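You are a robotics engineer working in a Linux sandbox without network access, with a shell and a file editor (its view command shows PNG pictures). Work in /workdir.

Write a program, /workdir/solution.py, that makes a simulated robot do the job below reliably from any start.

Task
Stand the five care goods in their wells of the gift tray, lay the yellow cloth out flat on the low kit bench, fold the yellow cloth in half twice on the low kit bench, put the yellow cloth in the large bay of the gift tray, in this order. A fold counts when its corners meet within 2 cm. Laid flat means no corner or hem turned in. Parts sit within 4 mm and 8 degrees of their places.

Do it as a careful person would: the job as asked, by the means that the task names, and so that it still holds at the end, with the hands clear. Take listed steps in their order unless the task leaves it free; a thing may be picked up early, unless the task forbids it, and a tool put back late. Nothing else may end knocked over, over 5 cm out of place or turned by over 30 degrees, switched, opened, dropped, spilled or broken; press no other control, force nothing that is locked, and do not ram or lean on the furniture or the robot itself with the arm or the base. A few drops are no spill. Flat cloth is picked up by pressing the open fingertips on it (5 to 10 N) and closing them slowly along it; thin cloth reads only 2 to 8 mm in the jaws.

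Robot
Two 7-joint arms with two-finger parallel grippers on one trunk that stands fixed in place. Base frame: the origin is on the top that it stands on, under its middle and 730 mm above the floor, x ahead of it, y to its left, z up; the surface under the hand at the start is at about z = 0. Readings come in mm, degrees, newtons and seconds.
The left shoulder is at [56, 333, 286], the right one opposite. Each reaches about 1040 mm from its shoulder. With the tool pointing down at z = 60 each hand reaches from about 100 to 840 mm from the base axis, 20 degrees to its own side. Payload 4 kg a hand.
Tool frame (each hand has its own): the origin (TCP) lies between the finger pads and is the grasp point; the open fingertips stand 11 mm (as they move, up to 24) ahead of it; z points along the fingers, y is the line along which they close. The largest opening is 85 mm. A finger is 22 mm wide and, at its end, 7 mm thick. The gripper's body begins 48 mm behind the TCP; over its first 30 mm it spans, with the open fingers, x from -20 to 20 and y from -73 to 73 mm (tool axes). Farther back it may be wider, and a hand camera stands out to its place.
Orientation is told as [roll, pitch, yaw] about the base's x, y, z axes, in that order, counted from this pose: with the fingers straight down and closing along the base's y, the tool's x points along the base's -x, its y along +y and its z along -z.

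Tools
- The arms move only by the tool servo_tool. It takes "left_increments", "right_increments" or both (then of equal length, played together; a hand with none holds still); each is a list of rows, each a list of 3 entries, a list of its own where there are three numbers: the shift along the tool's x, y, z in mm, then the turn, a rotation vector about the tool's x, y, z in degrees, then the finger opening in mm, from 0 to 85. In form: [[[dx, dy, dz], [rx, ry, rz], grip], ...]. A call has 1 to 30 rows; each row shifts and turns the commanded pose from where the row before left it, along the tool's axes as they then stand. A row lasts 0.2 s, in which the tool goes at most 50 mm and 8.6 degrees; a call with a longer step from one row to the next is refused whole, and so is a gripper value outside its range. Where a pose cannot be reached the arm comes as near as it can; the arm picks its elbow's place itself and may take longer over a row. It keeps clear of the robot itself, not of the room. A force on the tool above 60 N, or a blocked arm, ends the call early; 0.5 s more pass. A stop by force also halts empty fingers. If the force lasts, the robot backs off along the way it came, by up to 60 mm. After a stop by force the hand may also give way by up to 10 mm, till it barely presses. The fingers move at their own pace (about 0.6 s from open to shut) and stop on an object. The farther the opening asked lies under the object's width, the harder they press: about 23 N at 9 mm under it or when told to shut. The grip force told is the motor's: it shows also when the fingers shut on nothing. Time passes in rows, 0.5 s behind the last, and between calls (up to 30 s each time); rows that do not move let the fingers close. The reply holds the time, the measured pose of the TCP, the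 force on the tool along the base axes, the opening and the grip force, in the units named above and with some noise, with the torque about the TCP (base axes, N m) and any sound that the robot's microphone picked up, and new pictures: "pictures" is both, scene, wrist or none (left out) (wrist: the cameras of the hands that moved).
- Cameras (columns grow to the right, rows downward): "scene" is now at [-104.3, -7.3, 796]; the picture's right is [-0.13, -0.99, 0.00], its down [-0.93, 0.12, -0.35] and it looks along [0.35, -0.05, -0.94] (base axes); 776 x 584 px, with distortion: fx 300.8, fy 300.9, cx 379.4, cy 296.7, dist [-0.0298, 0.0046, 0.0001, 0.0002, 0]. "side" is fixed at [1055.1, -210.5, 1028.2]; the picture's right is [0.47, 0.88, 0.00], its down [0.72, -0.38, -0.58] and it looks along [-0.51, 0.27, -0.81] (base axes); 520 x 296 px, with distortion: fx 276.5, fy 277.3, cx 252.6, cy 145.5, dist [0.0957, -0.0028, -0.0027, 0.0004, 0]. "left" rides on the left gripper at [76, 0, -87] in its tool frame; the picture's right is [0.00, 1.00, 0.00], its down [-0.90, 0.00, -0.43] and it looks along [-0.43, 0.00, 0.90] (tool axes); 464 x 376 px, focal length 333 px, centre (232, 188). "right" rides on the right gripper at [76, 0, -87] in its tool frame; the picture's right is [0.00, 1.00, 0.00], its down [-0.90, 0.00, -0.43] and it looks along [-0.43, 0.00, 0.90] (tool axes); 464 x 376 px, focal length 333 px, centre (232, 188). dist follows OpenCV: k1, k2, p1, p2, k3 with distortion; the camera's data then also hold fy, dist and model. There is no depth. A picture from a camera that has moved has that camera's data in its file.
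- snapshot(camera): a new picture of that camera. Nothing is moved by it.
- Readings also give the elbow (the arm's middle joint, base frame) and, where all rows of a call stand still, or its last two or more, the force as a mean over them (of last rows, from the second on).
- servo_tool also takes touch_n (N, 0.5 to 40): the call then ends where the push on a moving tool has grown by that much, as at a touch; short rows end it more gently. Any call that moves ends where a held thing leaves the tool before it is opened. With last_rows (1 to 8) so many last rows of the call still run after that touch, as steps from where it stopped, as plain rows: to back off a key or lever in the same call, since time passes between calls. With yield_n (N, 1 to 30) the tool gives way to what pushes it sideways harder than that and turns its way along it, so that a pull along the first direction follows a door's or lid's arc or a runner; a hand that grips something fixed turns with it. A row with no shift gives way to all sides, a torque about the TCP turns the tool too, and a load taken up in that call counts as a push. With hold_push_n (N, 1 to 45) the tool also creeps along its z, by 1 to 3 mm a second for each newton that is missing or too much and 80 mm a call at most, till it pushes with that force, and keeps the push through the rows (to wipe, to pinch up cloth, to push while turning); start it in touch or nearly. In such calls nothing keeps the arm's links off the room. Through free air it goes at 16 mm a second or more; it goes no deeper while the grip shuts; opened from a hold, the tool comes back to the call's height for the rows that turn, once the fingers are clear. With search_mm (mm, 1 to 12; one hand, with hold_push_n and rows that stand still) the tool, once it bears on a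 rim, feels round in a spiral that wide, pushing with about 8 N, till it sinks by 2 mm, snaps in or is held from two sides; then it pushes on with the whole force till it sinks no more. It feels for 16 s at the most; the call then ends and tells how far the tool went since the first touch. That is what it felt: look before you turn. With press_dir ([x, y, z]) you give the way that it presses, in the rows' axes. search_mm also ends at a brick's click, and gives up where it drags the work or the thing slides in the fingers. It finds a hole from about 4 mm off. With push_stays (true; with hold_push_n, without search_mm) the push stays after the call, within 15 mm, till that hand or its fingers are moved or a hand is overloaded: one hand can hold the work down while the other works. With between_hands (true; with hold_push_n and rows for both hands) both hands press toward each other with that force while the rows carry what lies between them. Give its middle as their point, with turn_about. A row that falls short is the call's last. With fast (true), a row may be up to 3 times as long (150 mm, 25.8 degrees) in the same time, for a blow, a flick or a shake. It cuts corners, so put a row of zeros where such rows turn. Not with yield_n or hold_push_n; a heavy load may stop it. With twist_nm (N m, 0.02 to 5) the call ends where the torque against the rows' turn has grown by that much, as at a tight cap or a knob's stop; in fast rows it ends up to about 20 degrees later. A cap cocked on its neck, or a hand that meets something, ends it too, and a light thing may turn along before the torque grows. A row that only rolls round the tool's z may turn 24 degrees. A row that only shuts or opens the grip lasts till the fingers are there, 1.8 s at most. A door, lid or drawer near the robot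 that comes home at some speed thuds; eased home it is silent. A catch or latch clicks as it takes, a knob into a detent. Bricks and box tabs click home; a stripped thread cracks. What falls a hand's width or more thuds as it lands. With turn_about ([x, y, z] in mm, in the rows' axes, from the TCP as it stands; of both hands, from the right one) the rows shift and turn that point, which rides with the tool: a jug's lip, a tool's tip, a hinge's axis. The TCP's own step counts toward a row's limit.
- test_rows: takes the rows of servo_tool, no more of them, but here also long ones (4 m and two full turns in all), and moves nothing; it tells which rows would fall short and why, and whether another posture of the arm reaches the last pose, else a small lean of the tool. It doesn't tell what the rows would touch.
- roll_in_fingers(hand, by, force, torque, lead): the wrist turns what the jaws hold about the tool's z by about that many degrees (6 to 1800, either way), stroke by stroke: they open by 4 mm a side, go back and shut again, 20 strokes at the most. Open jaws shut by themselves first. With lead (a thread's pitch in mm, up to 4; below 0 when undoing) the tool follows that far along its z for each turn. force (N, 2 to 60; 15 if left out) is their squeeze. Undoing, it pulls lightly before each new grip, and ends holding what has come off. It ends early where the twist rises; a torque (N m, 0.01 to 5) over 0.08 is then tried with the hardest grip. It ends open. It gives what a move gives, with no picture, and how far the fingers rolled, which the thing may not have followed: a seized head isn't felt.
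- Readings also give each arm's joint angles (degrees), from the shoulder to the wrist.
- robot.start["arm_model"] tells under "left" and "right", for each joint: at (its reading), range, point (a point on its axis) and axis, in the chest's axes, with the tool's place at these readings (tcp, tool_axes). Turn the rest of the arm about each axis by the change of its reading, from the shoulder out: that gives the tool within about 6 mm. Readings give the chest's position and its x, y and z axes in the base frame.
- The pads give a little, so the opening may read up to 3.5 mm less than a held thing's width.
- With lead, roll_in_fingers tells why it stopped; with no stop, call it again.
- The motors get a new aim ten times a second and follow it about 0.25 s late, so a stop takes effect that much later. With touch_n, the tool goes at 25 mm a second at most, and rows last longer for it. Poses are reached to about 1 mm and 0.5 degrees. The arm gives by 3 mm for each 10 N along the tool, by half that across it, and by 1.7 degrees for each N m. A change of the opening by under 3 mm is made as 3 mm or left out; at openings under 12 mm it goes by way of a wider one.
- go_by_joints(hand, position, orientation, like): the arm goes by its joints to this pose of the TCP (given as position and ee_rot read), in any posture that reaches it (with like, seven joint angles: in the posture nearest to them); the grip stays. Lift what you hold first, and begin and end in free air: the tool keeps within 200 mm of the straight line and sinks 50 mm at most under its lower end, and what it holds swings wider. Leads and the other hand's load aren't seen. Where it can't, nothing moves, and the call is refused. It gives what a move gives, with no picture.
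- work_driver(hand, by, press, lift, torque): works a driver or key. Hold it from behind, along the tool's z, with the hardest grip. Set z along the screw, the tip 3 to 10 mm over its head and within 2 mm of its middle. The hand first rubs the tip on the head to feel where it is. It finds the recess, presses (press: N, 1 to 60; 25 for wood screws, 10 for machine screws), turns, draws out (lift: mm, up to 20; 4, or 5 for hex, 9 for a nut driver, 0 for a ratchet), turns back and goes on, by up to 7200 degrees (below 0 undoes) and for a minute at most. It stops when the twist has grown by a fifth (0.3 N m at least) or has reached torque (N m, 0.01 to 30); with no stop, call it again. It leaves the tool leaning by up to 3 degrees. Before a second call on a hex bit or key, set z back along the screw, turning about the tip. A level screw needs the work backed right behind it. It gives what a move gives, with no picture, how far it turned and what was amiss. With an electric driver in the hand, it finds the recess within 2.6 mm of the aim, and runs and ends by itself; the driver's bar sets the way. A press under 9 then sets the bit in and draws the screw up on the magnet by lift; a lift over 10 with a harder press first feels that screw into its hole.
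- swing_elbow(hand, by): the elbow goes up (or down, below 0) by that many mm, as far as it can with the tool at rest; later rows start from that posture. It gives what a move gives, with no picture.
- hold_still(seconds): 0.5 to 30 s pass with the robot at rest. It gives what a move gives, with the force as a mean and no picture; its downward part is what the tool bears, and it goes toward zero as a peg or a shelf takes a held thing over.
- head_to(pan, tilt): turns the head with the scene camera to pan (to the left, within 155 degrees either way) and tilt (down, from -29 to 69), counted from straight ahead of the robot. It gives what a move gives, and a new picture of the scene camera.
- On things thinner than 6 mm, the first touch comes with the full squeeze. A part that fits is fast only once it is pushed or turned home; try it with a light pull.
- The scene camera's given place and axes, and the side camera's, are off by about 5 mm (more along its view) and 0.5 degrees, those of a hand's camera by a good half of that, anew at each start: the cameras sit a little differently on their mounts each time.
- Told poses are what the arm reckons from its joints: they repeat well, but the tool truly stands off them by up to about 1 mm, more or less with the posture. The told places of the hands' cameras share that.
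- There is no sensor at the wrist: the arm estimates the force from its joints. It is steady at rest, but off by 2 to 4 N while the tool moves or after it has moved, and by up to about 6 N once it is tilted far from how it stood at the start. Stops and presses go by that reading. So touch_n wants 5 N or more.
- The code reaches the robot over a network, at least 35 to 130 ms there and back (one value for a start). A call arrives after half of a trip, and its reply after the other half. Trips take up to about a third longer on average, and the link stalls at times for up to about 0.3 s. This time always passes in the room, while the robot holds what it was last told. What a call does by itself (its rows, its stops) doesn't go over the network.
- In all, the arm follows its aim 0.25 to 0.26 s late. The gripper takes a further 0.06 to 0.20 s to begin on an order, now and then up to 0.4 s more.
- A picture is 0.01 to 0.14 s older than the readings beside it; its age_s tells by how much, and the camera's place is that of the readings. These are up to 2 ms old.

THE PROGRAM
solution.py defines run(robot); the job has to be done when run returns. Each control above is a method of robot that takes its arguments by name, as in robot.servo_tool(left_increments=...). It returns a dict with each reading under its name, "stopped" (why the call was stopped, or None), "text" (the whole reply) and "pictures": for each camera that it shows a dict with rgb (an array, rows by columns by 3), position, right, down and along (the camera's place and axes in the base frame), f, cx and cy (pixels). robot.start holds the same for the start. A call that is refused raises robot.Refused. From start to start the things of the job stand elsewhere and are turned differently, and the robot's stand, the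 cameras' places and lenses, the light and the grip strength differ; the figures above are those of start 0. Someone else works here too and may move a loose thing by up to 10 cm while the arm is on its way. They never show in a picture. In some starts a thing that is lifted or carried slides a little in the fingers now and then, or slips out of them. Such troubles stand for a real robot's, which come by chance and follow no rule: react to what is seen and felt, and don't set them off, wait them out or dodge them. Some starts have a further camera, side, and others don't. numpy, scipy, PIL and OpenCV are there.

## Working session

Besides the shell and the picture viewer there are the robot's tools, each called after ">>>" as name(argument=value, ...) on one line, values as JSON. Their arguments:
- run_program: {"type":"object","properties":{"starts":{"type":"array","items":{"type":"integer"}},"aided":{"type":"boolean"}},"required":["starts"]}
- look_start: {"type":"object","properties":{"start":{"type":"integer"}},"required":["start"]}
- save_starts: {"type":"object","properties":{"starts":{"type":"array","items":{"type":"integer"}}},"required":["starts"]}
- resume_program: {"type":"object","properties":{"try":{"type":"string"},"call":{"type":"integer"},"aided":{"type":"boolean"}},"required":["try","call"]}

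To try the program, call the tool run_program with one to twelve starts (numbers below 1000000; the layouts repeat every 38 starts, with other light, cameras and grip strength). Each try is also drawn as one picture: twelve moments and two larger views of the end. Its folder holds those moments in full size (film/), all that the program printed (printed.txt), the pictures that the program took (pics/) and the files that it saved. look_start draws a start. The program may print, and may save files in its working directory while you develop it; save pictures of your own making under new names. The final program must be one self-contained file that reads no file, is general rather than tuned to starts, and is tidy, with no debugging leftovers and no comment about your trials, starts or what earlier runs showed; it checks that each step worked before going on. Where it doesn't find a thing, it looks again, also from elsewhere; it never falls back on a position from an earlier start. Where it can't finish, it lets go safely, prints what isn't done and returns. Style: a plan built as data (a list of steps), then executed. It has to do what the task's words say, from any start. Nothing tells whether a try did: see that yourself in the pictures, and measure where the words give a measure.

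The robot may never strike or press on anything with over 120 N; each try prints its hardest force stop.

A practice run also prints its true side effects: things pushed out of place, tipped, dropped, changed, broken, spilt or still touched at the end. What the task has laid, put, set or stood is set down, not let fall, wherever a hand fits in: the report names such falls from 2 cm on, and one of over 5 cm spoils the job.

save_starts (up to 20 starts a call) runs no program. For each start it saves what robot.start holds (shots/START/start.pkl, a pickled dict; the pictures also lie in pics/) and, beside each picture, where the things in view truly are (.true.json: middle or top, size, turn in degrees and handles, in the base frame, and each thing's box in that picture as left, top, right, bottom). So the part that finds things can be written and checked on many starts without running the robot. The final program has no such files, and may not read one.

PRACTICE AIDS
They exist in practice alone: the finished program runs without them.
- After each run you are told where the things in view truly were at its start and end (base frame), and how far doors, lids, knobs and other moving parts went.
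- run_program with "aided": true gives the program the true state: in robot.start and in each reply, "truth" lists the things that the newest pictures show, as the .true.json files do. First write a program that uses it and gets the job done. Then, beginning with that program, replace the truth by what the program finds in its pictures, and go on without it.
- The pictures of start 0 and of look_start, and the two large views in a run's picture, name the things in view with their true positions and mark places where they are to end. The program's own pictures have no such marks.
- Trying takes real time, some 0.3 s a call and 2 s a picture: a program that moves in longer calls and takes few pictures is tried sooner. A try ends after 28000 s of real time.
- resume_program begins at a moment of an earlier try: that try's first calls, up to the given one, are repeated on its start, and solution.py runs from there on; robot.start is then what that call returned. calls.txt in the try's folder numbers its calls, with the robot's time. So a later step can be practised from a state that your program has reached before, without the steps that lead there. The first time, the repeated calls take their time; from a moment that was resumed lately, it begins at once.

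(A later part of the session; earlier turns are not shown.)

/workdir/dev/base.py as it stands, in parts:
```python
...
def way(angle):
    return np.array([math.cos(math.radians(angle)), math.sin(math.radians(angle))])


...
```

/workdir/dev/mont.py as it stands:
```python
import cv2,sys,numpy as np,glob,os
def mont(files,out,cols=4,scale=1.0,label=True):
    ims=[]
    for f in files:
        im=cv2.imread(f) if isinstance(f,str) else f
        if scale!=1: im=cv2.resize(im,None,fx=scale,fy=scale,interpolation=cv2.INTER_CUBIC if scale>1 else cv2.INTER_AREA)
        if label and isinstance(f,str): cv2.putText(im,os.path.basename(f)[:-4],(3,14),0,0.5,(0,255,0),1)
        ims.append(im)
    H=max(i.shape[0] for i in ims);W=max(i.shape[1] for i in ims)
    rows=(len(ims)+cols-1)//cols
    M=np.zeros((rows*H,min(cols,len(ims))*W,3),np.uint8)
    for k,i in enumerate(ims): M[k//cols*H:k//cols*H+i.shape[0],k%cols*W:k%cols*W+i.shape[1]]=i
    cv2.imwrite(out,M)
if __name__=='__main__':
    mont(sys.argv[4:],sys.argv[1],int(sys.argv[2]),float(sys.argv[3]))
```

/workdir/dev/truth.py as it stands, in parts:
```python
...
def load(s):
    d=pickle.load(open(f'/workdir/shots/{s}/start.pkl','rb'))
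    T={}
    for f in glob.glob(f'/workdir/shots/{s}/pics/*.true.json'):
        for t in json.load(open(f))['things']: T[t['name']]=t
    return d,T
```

>>> run_program(starts=[0,7,8,13,16,17,18,25,30,34,36,12], aided=true)

```text
start 0: the program ran to its end; ended at 40 s after 15 calls; force stops 0; side effects: none; picture: runs/014_start0/film.png
truly, at the start (base frame, mm): tin of table wax middle [458.0, 497.0, 22.0], turned 179.0 degrees; small oil bottle middle [564.0, 493.0, 17.0], turned -140.0 degrees; turned wax dauber middle [375.0, 619.0, 36.0], turned 57.0 degrees; blue filler stick middle [345.0, 651.0, 33.0], turned -49.0 degrees; red rubbing block middle [421.0, 690.0, 24.0], turned -90.0 degrees; yellow cloth middle [648.0, 372.0, 18.0], its own corners [[719.0, 419.0, 1.0], [616.0, 445.0, 1.0], [555.0, 298.0, 1.0], [738.0, 358.0, 5.0]], 29% lying open; low kit bench top [304.0, 92.0, 0.0], turned -135.0 degrees; large bay of the gift tray top [297.0, 396.0, 6.0], turned -135.0 degrees; care goods board middle [426.0, 592.0, 10.0], turned -136.0 degrees; gift tray middle [322.0, 371.0, 13.0], turned -135.0 degrees
truly, at the end (base frame, mm): tin of table wax middle [458.0, 497.0, 22.0], turned 179.0 degrees; small oil bottle middle [564.0, 493.0, 17.0], turned -140.0 degrees; turned wax dauber middle [375.0, 619.0, 36.0], turned 57.0 degrees; blue filler stick middle [345.0, 651.0, 33.0], turned -49.0 degrees; red rubbing block middle [421.0, 690.0, 24.0], turned -90.0 degrees; yellow cloth middle [648.0, 372.0, 18.0], its own corners [[719.0, 419.0, 1.0], [616.0, 445.0, 1.0], [555.0, 298.0, 1.0], [738.0, 358.0, 5.0]], 29% lying open; low kit bench top [304.0, 92.0, 0.0], turned -135.0 degrees; large bay of the gift tray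 top [297.0, 396.0, 6.0], turned -135.0 degrees; care goods board middle [426.0, 592.0, 10.0], turned -136.0 degrees; gift tray middle [322.0, 371.0, 13.0], turned -135.0 degrees

start 7: the program ran to its end; ended at 41 s after 15 calls; force stops 0; side effects: none; picture: runs/014_start7/film.png
truly, at the start (base frame, mm): tin of table wax middle [357.0, 659.0, 20.0], turned 68.0 degrees; small oil bottle middle [588.0, 504.0, 17.0], turned -141.0 degrees; turned wax dauber middle [374.0, 563.0, 36.0], turned -74.0 degrees; blue filler stick middle [428.0, 607.0, 33.0], turned -12.0 degrees; red rubbing block middle [403.0, 728.0, 13.0], turned -44.0 degrees; yellow cloth middle [640.0, 371.0, 17.0], its own corners [[696.0, 443.0, 1.0], [586.0, 406.0, 1.0], [573.0, 276.0, 1.0], [741.0, 364.0, 2.0]], 30% lying open; low kit bench top [304.0, 92.0, 0.0], turned -135.0 degrees; large bay of the gift tray top [297.0, 396.0, 6.0], turned -135.0 degrees; care goods board middle [436.0, 585.0, 10.0], turned -141.0 degrees; gift tray middle [322.0, 371.0, 13.0], turned -135.0 degrees
truly, at the end (base frame, mm): tin of table wax middle [357.0, 659.0, 20.0], turned 68.0 degrees; small oil bottle middle [588.0, 504.0, 17.0], turned -141.0 degrees; turned wax dauber middle [374.0, 563.0, 36.0], turned -74.0 degrees; blue filler stick middle [428.0, 607.0, 33.0], turned -12.0 degrees; red rubbing block middle [403.0, 728.0, 13.0], turned -44.0 degrees; yellow cloth middle [640.0, 371.0, 17.0], its own corners [[696.0, 443.0, 1.0], [586.0, 406.0, 1.0], [573.0, 276.0, 1.0], [741.0, 364.0, 2.0]], 30% lying open; low kit bench top [304.0, 92.0, 0.0], turned -135.0 degrees; large bay of the gift tray top [297.0, 396.0, 6.0], turned -135.0 degrees; care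 goods board middle [436.0, 585.0, 10.0], turned -141.0 degrees; gift tray middle [322.0, 371.0, 13.0], turned -135.0 degrees

start 8: the program ran to its end; ended at 40 s after 15 calls; force stops 0; side effects: none; picture: runs/014_start8/film.png
truly, at the start (base frame, mm): tin of table wax middle [482.0, 532.0, 22.0], turned -146.0 degrees; small oil bottle middle [382.0, 530.0, 51.0], turned 75.0 degrees; turned wax dauber middle [368.0, 645.0, 36.0], turned -80.0 degrees; blue filler stick middle [575.0, 571.0, 8.0], turned 46.0 degrees; red rubbing block middle [468.0, 694.0, 21.0], turned -79.0 degrees; yellow cloth middle [688.0, 380.0, 17.0], its own corners [[747.0, 449.0, 1.0], [637.0, 427.0, 1.0], [683.0, 343.0, 40.0], [764.0, 339.0, 1.0]], 29% lying open; low kit bench top [304.0, 92.0, 0.0], turned -135.0 degrees; large bay of the gift tray top [297.0, 396.0, 6.0], turned -135.0 degrees; care goods board middle [429.0, 594.0, 10.0], turned -132.0 degrees; gift tray middle [322.0, 371.0, 13.0], turned -135.0 degrees
truly, at the end (base frame, mm): tin of table wax middle [482.0, 532.0, 22.0], turned -146.0 degrees; small oil bottle middle [382.0, 530.0, 51.0], turned 75.0 degrees; turned wax dauber middle [368.0, 645.0, 36.0], turned -80.0 degrees; blue filler stick middle [575.0, 571.0, 8.0], turned 46.0 degrees; red rubbing block middle [468.0, 694.0, 21.0], turned -79.0 degrees; yellow cloth middle [688.0, 380.0, 17.0], its own corners [[747.0, 449.0, 1.0], [637.0, 427.0, 1.0], [683.0, 343.0, 40.0], [764.0, 339.0, 1.0]], 29% lying open; low kit bench top [304.0, 92.0, 0.0], turned -135.0 degrees; large bay of the gift tray top [297.0, 396.0, 6.0], turned -135.0 degrees; care goods board middle [429.0, 594.0, 10.0], turned -132.0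 degrees; gift tray middle [322.0, 371.0, 13.0], turned -135.0 degrees

start 13: the program ran to its end; ended at 40 s after 15 calls; force stops 0; side effects: none; picture: runs/014_start13/film.png
truly, at the start (base frame, mm): tin of table wax middle [407.0, 510.0, 22.0], turned 123.0 degrees; small oil bottle middle [538.0, 550.0, 51.0], turned -36.0 degrees; turned wax dauber middle [389.0, 597.0, 36.0], turned 117.0 degrees; blue filler stick middle [340.0, 588.0, 33.0], turned 43.0 degrees; red rubbing block middle [396.0, 724.0, 13.0], turned 129.0 degrees; yellow cloth middle [627.0, 419.0, 17.0], its own corners [[662.0, 506.0, 1.0], [566.0, 439.0, 1.0], [577.0, 324.0, 1.0], [741.0, 454.0, 4.0]], 31% lying open; low kit bench top [304.0, 92.0, 0.0], turned -135.0 degrees; large bay of the gift tray top [297.0, 396.0, 6.0], turned -135.0 degrees; care goods board middle [428.0, 574.0, 10.0], turned -134.0 degrees; gift tray middle [322.0, 371.0, 13.0], turned -135.0 degrees
truly, at the end (base frame, mm): tin of table wax middle [407.0, 510.0, 22.0], turned 123.0 degrees; small oil bottle middle [538.0, 550.0, 51.0], turned -36.0 degrees; turned wax dauber middle [389.0, 597.0, 36.0], turned 117.0 degrees; blue filler stick middle [340.0, 588.0, 33.0], turned 43.0 degrees; red rubbing block middle [396.0, 724.0, 13.0], turned 129.0 degrees; yellow cloth middle [627.0, 419.0, 17.0], its own corners [[662.0, 506.0, 1.0], [566.0, 439.0, 1.0], [577.0, 324.0, 1.0], [741.0, 454.0, 4.0]], 31% lying open; low kit bench top [304.0, 92.0, 0.0], turned -135.0 degrees; large bay of the gift tray top [297.0, 396.0, 6.0], turned -135.0 degrees; care goods board middle [428.0, 574.0, 10.0], turned -134.0 degrees; gift tray middle [322.0, 371.0, 13.0], turned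 -135.0 degrees

start 16: the program crashed; ended at 0 s after 0 calls; force stops 0; side effects: none; picture: runs/014_start16/film.png
truly, at the start (base frame, mm): tin of table wax middle [493.0, 487.0, 20.0], turned 97.0 degrees; small oil bottle middle [370.0, 486.0, 38.0], turned -67.0 degrees; turned wax dauber middle [399.0, 634.0, 36.0], turned 71.0 degrees; blue filler stick middle [492.0, 634.0, 33.0], turned 172.0 degrees; red rubbing block middle [313.0, 651.0, 13.0], turned 125.0 degrees; yellow cloth middle [676.0, 390.0, 20.0], its own corners [[757.0, 440.0, 1.0], [645.0, 414.0, 1.0], [575.0, 341.0, 1.0], [765.0, 333.0, 4.0]], 28% lying open; low kit bench top [304.0, 92.0, 0.0], turned -135.0 degrees; large bay of the gift tray top [297.0, 396.0, 6.0], turned -135.0 degrees; care goods board middle [435.0, 583.0, 10.0], turned -135.0 degrees
truly, at the end (base frame, mm): tin of table wax middle [493.0, 487.0, 20.0], turned 97.0 degrees; small oil bottle middle [370.0, 486.0, 38.0], turned -67.0 degrees; turned wax dauber middle [399.0, 634.0, 36.0], turned 71.0 degrees; blue filler stick middle [492.0, 634.0, 33.0], turned 172.0 degrees; red rubbing block middle [313.0, 651.0, 13.0], turned 125.0 degrees; yellow cloth middle [676.0, 390.0, 20.0], its own corners [[757.0, 440.0, 1.0], [645.0, 414.0, 1.0], [575.0, 341.0, 1.0], [765.0, 333.0, 4.0]], 28% lying open; low kit bench top [304.0, 92.0, 0.0], turned -135.0 degrees; large bay of the gift tray top [297.0, 396.0, 6.0], turned -135.0 degrees; care goods board middle [435.0, 583.0, 10.0], turned -135.0 degrees
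Traceback (most recent call last):
  File "solution.py", line 158, in run
    tray=np.array(T['gift tray']['centre']); b.go({'right':[([300,-250,260],)]})
                  ~^^^^^^^^^^^^^
KeyError: 'gift tray'

start 17: the program ran to its end; ended at 39 s after 15 calls; force stops 0; side effects: none; picture: runs/014_start17/film.png
truly, at the start (base frame, mm): tin of table wax middle [409.0, 514.0, 22.0], turned 29.0 degrees; small oil bottle middle [583.0, 581.0, 42.0], turned 27.0 degrees; turned wax dauber middle [505.0, 413.0, 14.0], turned 48.0 degrees; blue filler stick middle [464.0, 598.0, 33.0], turned -136.0 degrees; red rubbing block middle [542.0, 646.0, 13.0], turned 23.0 degrees; yellow cloth middle [634.0, 384.0, 16.0], its own corners [[715.0, 446.0, 1.0], [596.0, 433.0, 1.0], [519.0, 257.0, 1.0], [715.0, 322.0, 2.0]], 37% lying open; low kit bench top [304.0, 92.0, 0.0], turned -135.0 degrees; large bay of the gift tray top [297.0, 396.0, 6.0], turned -135.0 degrees; gift tray middle [322.0, 371.0, 13.0], turned -135.0 degrees; care goods board middle [437.0, 578.0, 10.0], turned -136.0 degrees
truly, at the end (base frame, mm): tin of table wax middle [409.0, 514.0, 22.0], turned 29.0 degrees; small oil bottle middle [583.0, 581.0, 42.0], turned 27.0 degrees; turned wax dauber middle [505.0, 413.0, 14.0], turned 48.0 degrees; blue filler stick middle [464.0, 598.0, 33.0], turned -136.0 degrees; red rubbing block middle [542.0, 646.0, 13.0], turned 23.0 degrees; yellow cloth middle [634.0, 384.0, 16.0], its own corners [[715.0, 446.0, 1.0], [596.0, 433.0, 1.0], [519.0, 257.0, 1.0], [715.0, 322.0, 2.0]], 37% lying open; low kit bench top [304.0, 92.0, 0.0], turned -135.0 degrees; large bay of the gift tray top [297.0, 396.0, 6.0],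 turned -135.0 degrees; care goods board middle [437.0, 578.0, 10.0], turned -136.0 degrees; gift tray middle [322.0, 371.0, 13.0], turned -135.0 degrees

start 18: the program ran to its end; ended at 39 s after 15 calls; force stops 0; side effects: none; picture: runs/014_start18/film.png
truly, at the start (base frame, mm): tin of table wax middle [356.0, 506.0, 22.0], turned -70.0 degrees; small oil bottle middle [468.0, 477.0, 51.0], turned -133.0 degrees; turned wax dauber middle [399.0, 696.0, 27.0], turned 34.0 degrees; blue filler stick middle [303.0, 555.0, 33.0], turned 111.0 degrees; red rubbing block middle [472.0, 636.0, 13.0], turned 28.0 degrees; yellow cloth middle [571.0, 375.0, 17.0], its own corners [[619.0, 469.0, 3.0], [521.0, 399.0, 1.0], [512.0, 270.0, 1.0], [685.0, 384.0, 5.0]], 32% lying open; low kit bench top [269.0, 57.0, 0.0], turned -135.0 degrees; large bay of the gift tray top [262.0, 361.0, 6.0], turned -135.0 degrees; care goods board middle [400.0, 548.0, 10.0], turned -135.0 degrees; gift tray middle [286.0, 336.0, 13.0], turned -135.0 degrees
truly, at the end (base frame, mm): tin of table wax middle [356.0, 506.0, 22.0], turned -70.0 degrees; small oil bottle middle [468.0, 477.0, 51.0], turned -133.0 degrees; turned wax dauber middle [399.0, 696.0, 27.0], turned 34.0 degrees; blue filler stick middle [303.0, 555.0, 33.0], turned 111.0 degrees; red rubbing block middle [472.0, 636.0, 13.0], turned 28.0 degrees; yellow cloth middle [571.0, 375.0, 17.0], its own corners [[619.0, 469.0, 3.0], [521.0, 399.0, 1.0], [512.0, 270.0, 1.0], [685.0, 384.0, 5.0]], 32% lying open; low kit bench top [269.0, 57.0, 0.0], turned -135.0 degrees; large bay of the gift tray top [262.0, 361.0, 6.0], turned -135.0 degrees; care goods board middle [400.0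, 548.0, 10.0], turned -135.0 degrees; gift tray middle [286.0, 336.0, 13.0], turned -135.0 degrees

start 25: the program ran to its end; ended at 40 s after 15 calls; force stops 0; side effects: none; picture: runs/014_start25/film.png
truly, at the start (base frame, mm): tin of table wax middle [475.0, 505.0, 22.0], turned -94.0 degrees; small oil bottle middle [468.0, 621.0, 51.0], turned 78.0 degrees; turned wax dauber middle [343.0, 611.0, 36.0], turned -62.0 degrees; blue filler stick middle [390.0, 477.0, 20.0], turned -80.0 degrees; red rubbing block middle [391.0, 687.0, 20.0], turned 81.0 degrees; yellow cloth middle [647.0, 441.0, 18.0], its own corners [[737.0, 504.0, 4.0], [605.0, 481.0, 1.0], [588.0, 437.0, 26.0], [730.0, 386.0, 5.0]], 23% lying open; low kit bench top [304.0, 92.0, 0.0], turned -135.0 degrees; large bay of the gift tray top [297.0, 396.0, 6.0], turned -135.0 degrees; care goods board middle [445.0, 576.0, 10.0], turned -139.0 degrees; gift tray middle [322.0, 371.0, 13.0], turned -135.0 degrees
truly, at the end (base frame, mm): tin of table wax middle [475.0, 505.0, 22.0], turned -94.0 degrees; small oil bottle middle [468.0, 621.0, 51.0], turned 78.0 degrees; turned wax dauber middle [343.0, 611.0, 36.0], turned -62.0 degrees; blue filler stick middle [390.0, 477.0, 20.0], turned -80.0 degrees; red rubbing block middle [391.0, 687.0, 20.0], turned 81.0 degrees; yellow cloth middle [647.0, 441.0, 18.0], its own corners [[737.0, 504.0, 4.0], [605.0, 481.0, 1.0], [588.0, 437.0, 26.0], [730.0, 386.0, 5.0]], 23% lying open; low kit bench top [304.0, 92.0, 0.0], turned -135.0 degrees; large bay of the gift tray top [297.0, 396.0, 6.0], turned -135.0 degrees; care goods board middle [445.0, 576.0, 10.0], turned -139.0 degrees; gift tray middle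 [322.0, 371.0, 13.0], turned -135.0 degrees

start 30: the program ran to its end; ended at 40 s after 15 calls; force stops 0; side effects: none; picture: runs/014_start30/film.png
truly, at the start (base frame, mm): tin of table wax middle [452.0, 464.0, 22.0], turned 153.0 degrees; small oil bottle middle [571.0, 590.0, 42.0], turned -30.0 degrees; turned wax dauber middle [392.0, 604.0, 36.0], turned -70.0 degrees; blue filler stick middle [494.0, 670.0, 24.0], turned 117.0 degrees; red rubbing block middle [296.0, 617.0, 13.0], turned -17.0 degrees; yellow cloth middle [667.0, 394.0, 18.0], its own corners [[714.0, 469.0, 1.0], [629.0, 400.0, 1.0], [611.0, 295.0, 1.0], [769.0, 431.0, 3.0]], 31% lying open; low kit bench top [304.0, 92.0, 0.0], turned -135.0 degrees; large bay of the gift tray top [297.0, 396.0, 6.0], turned -135.0 degrees; care goods board middle [435.0, 570.0, 10.0], turned -134.0 degrees; gift tray middle [322.0, 371.0, 13.0], turned -135.0 degrees
truly, at the end (base frame, mm): tin of table wax middle [452.0, 464.0, 22.0], turned 153.0 degrees; small oil bottle middle [571.0, 590.0, 42.0], turned -30.0 degrees; turned wax dauber middle [392.0, 604.0, 36.0], turned -70.0 degrees; blue filler stick middle [494.0, 670.0, 24.0], turned 117.0 degrees; red rubbing block middle [296.0, 617.0, 13.0], turned -17.0 degrees; yellow cloth middle [667.0, 394.0, 18.0], its own corners [[714.0, 469.0, 1.0], [629.0, 400.0, 1.0], [611.0, 295.0, 1.0], [769.0, 431.0, 3.0]], 31% lying open; low kit bench top [304.0, 92.0, 0.0], turned -135.0 degrees; large bay of the gift tray top [297.0, 396.0, 6.0], turned -135.0 degrees; care goods board middle [435.0, 570.0, 10.0], turned -134.0 degrees; gift tray middle [322.0, 371.0, 13.0], turned -135.0 degrees

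start 34: the program ran to its end; ended at 40 s after 15 calls; force stops 0; side effects: none; picture: runs/014_start34/film.png
truly, at the start (base frame, mm): tin of table wax middle [438.0, 505.0, 22.0], turned -71.0 degrees; small oil bottle middle [548.0, 545.0, 42.0], turned -18.0 degrees; turned wax dauber middle [399.0, 641.0, 36.0], turned -50.0 degrees; blue filler stick middle [465.0, 626.0, 24.0], turned 84.0 degrees; red rubbing block middle [337.0, 497.0, 24.0], turned 141.0 degrees; yellow cloth middle [619.0, 377.0, 17.0], its own corners [[707.0, 420.0, 2.0], [581.0, 444.0, 1.0], [527.0, 357.0, 5.0], [726.0, 321.0, 5.0]], 32% lying open; low kit bench top [269.0, 57.0, 0.0], turned -135.0 degrees; large bay of the gift tray top [262.0, 361.0, 6.0], turned -135.0 degrees; care goods board middle [400.0, 548.0, 10.0], turned -135.0 degrees; gift tray middle [286.0, 336.0, 13.0], turned -135.0 degrees
truly, at the end (base frame, mm): tin of table wax middle [438.0, 505.0, 22.0], turned -71.0 degrees; small oil bottle middle [548.0, 545.0, 42.0], turned -18.0 degrees; turned wax dauber middle [399.0, 641.0, 36.0], turned -50.0 degrees; blue filler stick middle [465.0, 626.0, 24.0], turned 84.0 degrees; red rubbing block middle [337.0, 497.0, 24.0], turned 141.0 degrees; yellow cloth middle [619.0, 377.0, 17.0], its own corners [[707.0, 420.0, 2.0], [581.0, 444.0, 1.0], [527.0, 357.0, 5.0], [726.0, 321.0, 5.0]], 32% lying open; low kit bench top [269.0, 57.0, 0.0], turned -135.0 degrees; large bay of the gift tray top [262.0, 361.0, 6.0], turned -135.0 degrees; care goods board middle [400.0, 548.0, 10.0], turned -135.0 degrees; gift tray middle [286.0, 336.0, 13.0], turned -135.0 degrees

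start 36: the program ran to its end; ended at 39 s after 15 calls; force stops 0; side effects: none; picture: runs/014_start36/film.png
truly, at the start (base frame, mm): tin of table wax middle [478.0, 473.0, 22.0], turned -58.0 degrees; small oil bottle middle [530.0, 584.0, 51.0], turned 105.0 degrees; turned wax dauber middle [476.0, 742.0, 14.0], turned -47.0 degrees; blue filler stick middle [411.0, 620.0, 33.0], turned 8.0 degrees; red rubbing block middle [501.0, 658.0, 20.0], turned -28.0 degrees; yellow cloth middle [676.0, 370.0, 16.0], its own corners [[749.0, 432.0, 15.0], [631.0, 427.0, 1.0], [630.0, 357.0, 42.0], [788.0, 354.0, 5.0]], 26% lying open; low kit bench top [304.0, 92.0, 0.0], turned -135.0 degrees; large bay of the gift tray top [297.0, 396.0, 6.0], turned -135.0 degrees; care goods board middle [443.0, 567.0, 10.0], turned -133.0 degrees; gift tray middle [322.0, 371.0, 13.0], turned -135.0 degrees
truly, at the end (base frame, mm): tin of table wax middle [478.0, 473.0, 22.0], turned -58.0 degrees; small oil bottle middle [530.0, 584.0, 51.0], turned 105.0 degrees; turned wax dauber middle [476.0, 742.0, 14.0], turned -47.0 degrees; blue filler stick middle [411.0, 620.0, 33.0], turned 8.0 degrees; red rubbing block middle [501.0, 658.0, 20.0], turned -28.0 degrees; yellow cloth middle [676.0, 370.0, 16.0], its own corners [[749.0, 432.0, 15.0], [631.0, 427.0, 1.0], [630.0, 357.0, 42.0], [788.0, 354.0, 5.0]], 26% lying open; low kit bench top [304.0, 92.0, 0.0], turned -135.0 degrees; large bay of the gift tray top [297.0, 396.0, 6.0], turned -135.0 degrees; care goods board middle [443.0, 567.0, 10.0], turned -133.0 degrees; gift tray middle [322.0, 371.0, 13.0], turned -135.0 degrees

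start 12: the program ran to its end; ended at 40 s after 15 calls; force stops 0; side effects: none; picture: runs/014_start12/film.png
truly, at the start (base frame, mm): tin of table wax middle [432.0, 716.0, 19.0], turned -56.0 degrees; small oil bottle middle [610.0, 517.0, 17.0], turned 52.0 degrees; turned wax dauber middle [476.0, 548.0, 36.0], turned 41.0 degrees; blue filler stick middle [361.0, 605.0, 33.0], turned -56.0 degrees; red rubbing block middle [487.0, 647.0, 24.0], turned 53.0 degrees; yellow cloth middle [653.0, 378.0, 21.0], its own corners [[686.0, 463.0, 1.0], [594.0, 410.0, 1.0], [607.0, 312.0, 4.0], [775.0, 390.0, 4.0]], 28% lying open; low kit bench top [304.0, 92.0, 0.0], turned -135.0 degrees; large bay of the gift tray top [297.0, 396.0, 6.0], turned -135.0 degrees; care goods board middle [437.0, 580.0, 10.0], turned -131.0 degrees; gift tray middle [322.0, 371.0, 13.0], turned -135.0 degrees
truly, at the end (base frame, mm): tin of table wax middle [432.0, 716.0, 19.0], turned -56.0 degrees; small oil bottle middle [610.0, 517.0, 17.0], turned 52.0 degrees; turned wax dauber middle [476.0, 548.0, 36.0], turned 41.0 degrees; blue filler stick middle [361.0, 605.0, 33.0], turned -56.0 degrees; red rubbing block middle [487.0, 647.0, 24.0], turned 53.0 degrees; yellow cloth middle [653.0, 378.0, 21.0], its own corners [[686.0, 463.0, 1.0], [594.0, 410.0, 1.0], [607.0, 312.0, 4.0], [775.0, 390.0, 4.0]], 28% lying open; low kit bench top [304.0, 92.0, 0.0], turned -135.0 degrees; large bay of the gift tray top [297.0, 396.0, 6.0], turned -135.0 degrees; care goods board middle [437.0, 580.0, 10.0], turned -131.0 degrees; gift tray middle [322.0, 371.0, 13.0], turned -135.0 degrees
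```

```bash
cd /workdir && cat runs/014_start0/log.txt | head -13 && python3 -c "
import pickle,sys,numpy as np
sys.path.insert(0,'dev')
from mont import mont
d=pickle.load(open('runs/014_start7/data.pkl','rb'))
print({k:v for k,v in d['views'][0]['pic'].items() if k!='rgb'})
mont([np.ascontiguousarray(v['pic']['rgb'][...,::-1]) for v in d['views'][:12]],'dev/a.png',4,0.9)
"
```

```text
survey [0.5, 0.3, 0.1] 10.2 None
survey [-0.6, 0.2, 0.1] 13.0 None
survey [0.0, 0.0, 0.5] 15.8 None
survey [0.5, -0.7, 0.2] 18.6 None
tray [-1.0, 0.6, -0.6] 20.8 None
tray [0.2, 0.3, -0.1] 23.7 None
tray [-0.0, -0.8, -0.7] 26.5 None
tray [0.2, 0.9, 0.7] 29.3 None
tin of table wax [0.0, 0.0, -0.2] 31.9 None
small oil bottle [-0.1, -0.6, 0.4] 33.7 None
turned wax dauber [0.2, 0.3, 1.3] 36.1 None
blue filler stick [-0.1, 0.4, -0.6] 38.2 None
red rubbing block [-0.1, -0.7, -0.5] 40.0 None
{'position': array([462.8, 427.9, 383.7]), 'right': array([-0.9992, -0.0398,  0.0013]), 'down': array([-0.0362,  0.9222,  0.385 ]), 'along': array([-0.0166,  0.3847, -0.923 ]), 'f': 333.3, 'cx': 232.0, 'cy': 188.0, 'age_s': 0.024}
```

View /workdir/dev/a.png

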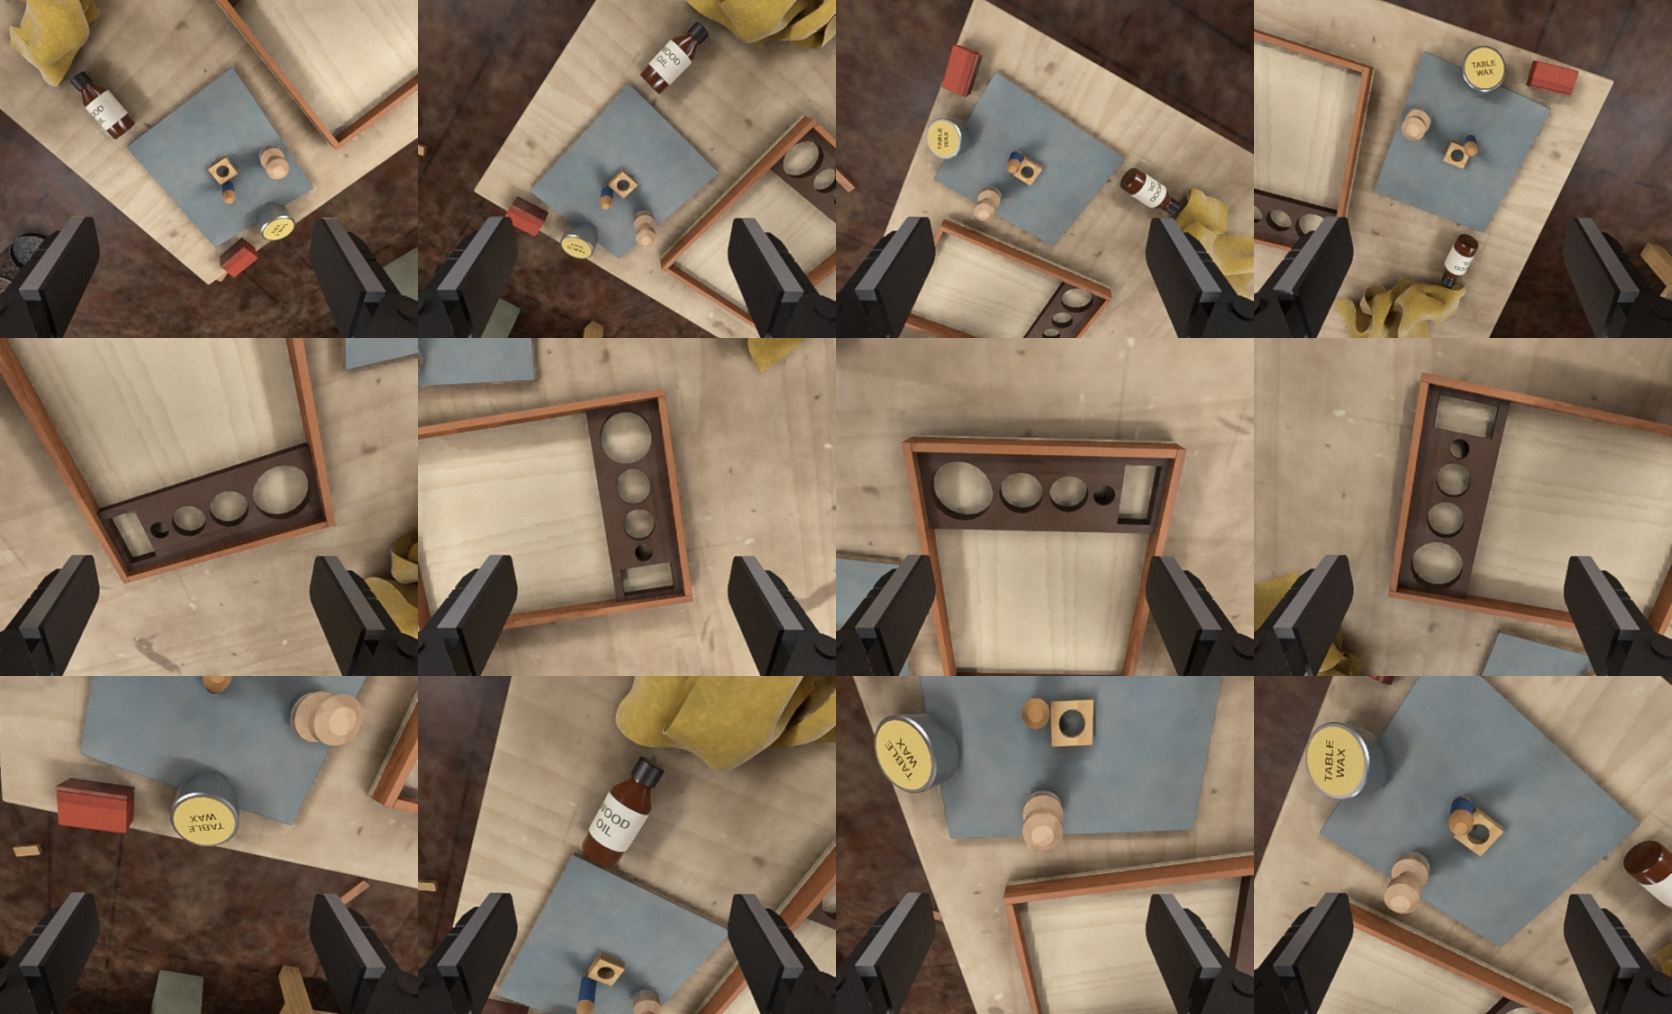

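```bash
cd /workdir && cat > dev/data.py <<'E'
import pickle,glob,numpy as np,cv2,sys
sys.path.insert(0,'/workdir/dev')
from mont import mont
NAMES={'tin':'tin of table wax','bottle':'small oil bottle','dauber':'turned wax dauber','stick':'blue filler stick','block':'red rubbing block'}
def sets():
    out={}
    for f in sorted(glob.glob('/workdir/runs/*/data.pkl')):
        out[int(f.split('start')[1].split('/')[0])]=f
    return out
def get(s): return pickle.load(open(sets()[s],'rb'))
def proj(pic,P):
    P=np.asarray(P,float)-pic['position']; z=P@pic['along']
    return np.stack([pic['cx']+pic['f']*(P@pic['right'])/z,pic['cy']+pic['f']*(P@pic['down'])/z],-1),z
def crop(pic,c,mm,size=200):
    uv,z=proj(pic,c); r=pic['f']*mm/z; k=size/(2*r)
    M=np.array([[k,0,size/2-k*uv[0]],[0,k,size/2-k*uv[1]]])
    return cv2.warpAffine(np.ascontiguousarray(pic['rgb'][...,::-1]),M,(size,size),flags=cv2.INTER_CUBIC),M
E
python3 -c "
import sys; sys.path.insert(0,'dev')
from data import *
ims=[]
for k,mm,ss in (('block',38,[0,7,13,17,18,30,34,36]),('dauber',38,[0,7,17,36,18,30,34,8]),('stick',35,[0,7,8,25,17,30,34,12]),('bottle',55,[0,7,8,12,17,30,34,36]),('tin',38,[0,7,8,12,17,30,34,36])):
    for s in ss:
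        d=get(s); v=[v for v in d['views'] if v['tag']==NAMES[k]][0]; t=d['truth'][NAMES[k]]
        im=crop(v['pic'],t['centre'],mm,200)[0]; cv2.putText(im,f'{s} y{t[\"yaw\"]:.0f} t{t[\"tilt\"]}',(3,14),0,0.5,(0,255,0),1); ims.append(im)
mont(ims,'dev/a.png',8,1)
"
```

```text
(no output)
```

View /workdir/dev/a.png

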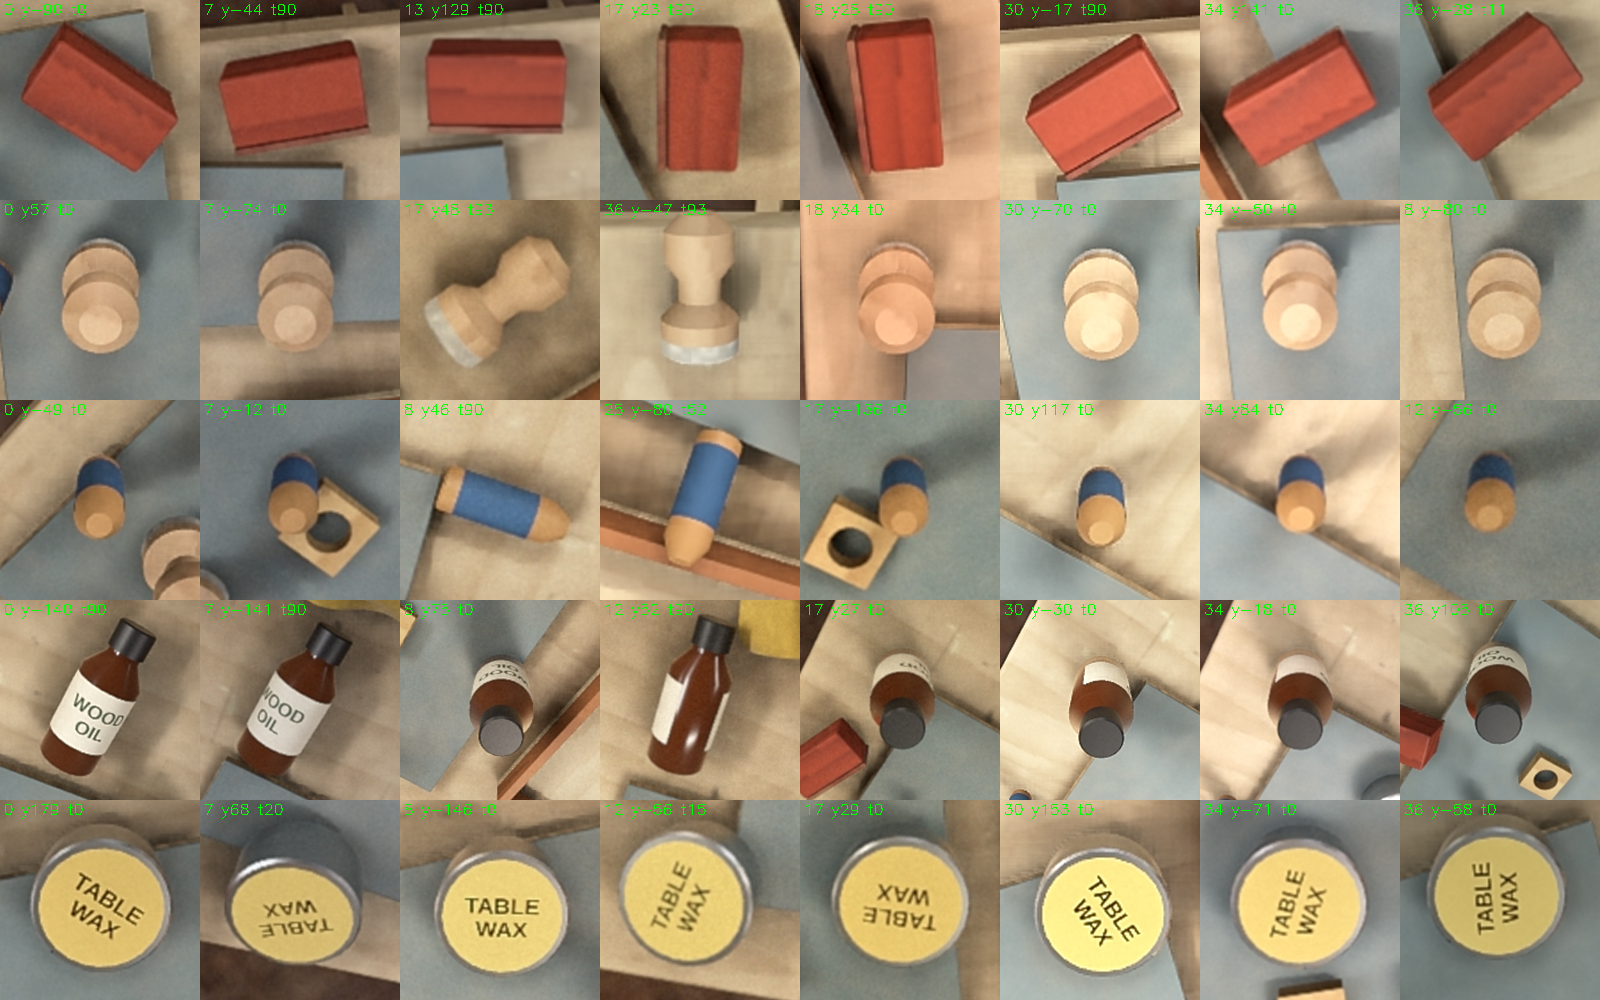

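```bash
cd /workdir
python3 -c "
import sys; sys.path.insert(0,'dev')
from data import *
from base import *
ims=[]
for s,i in ((7,5),(7,7),(18,5)):
    d=get(s); pic=d['views'][i]['pic']; c=np.array(d['truth']['gift tray']['centre'][:2])
    a,b=np.meshgrid(np.arange(-115,115,0.2),np.arange(155,50,-0.2))
    P=np.concatenate([c+a[...,None]*way(45)+b[...,None]*way(-45),np.full(a.shape+(1,),18.)],-1)
    uv,_=proj(pic,P); im=cv2.remap(np.ascontiguousarray(pic['rgb'][...,::-1]),uv[...,0].astype('f4'),uv[...,1].astype('f4'),cv2.INTER_CUBIC)
    im=cv2.convertScaleAbs(im,alpha=1.5)
    for x in range(-110,111,10): cv2.line(im,((x+115)*5,0),((x+115)*5,12),(0,255,0)); cv2.putText(im,str(x),((x+115)*5-12,25),0,0.4,(0,0,0))
    for y in range(60,151,10): cv2.line(im,(0,(155-y)*5),(12,(155-y)*5),(0,255,0)); cv2.putText(im,str(y),(14,(155-y)*5+4),0,0.4,(0,0,0))
    ims.append(im)
mont(ims[:2],'dev/a.png',1,1)
"
```

```text
(no output)
```

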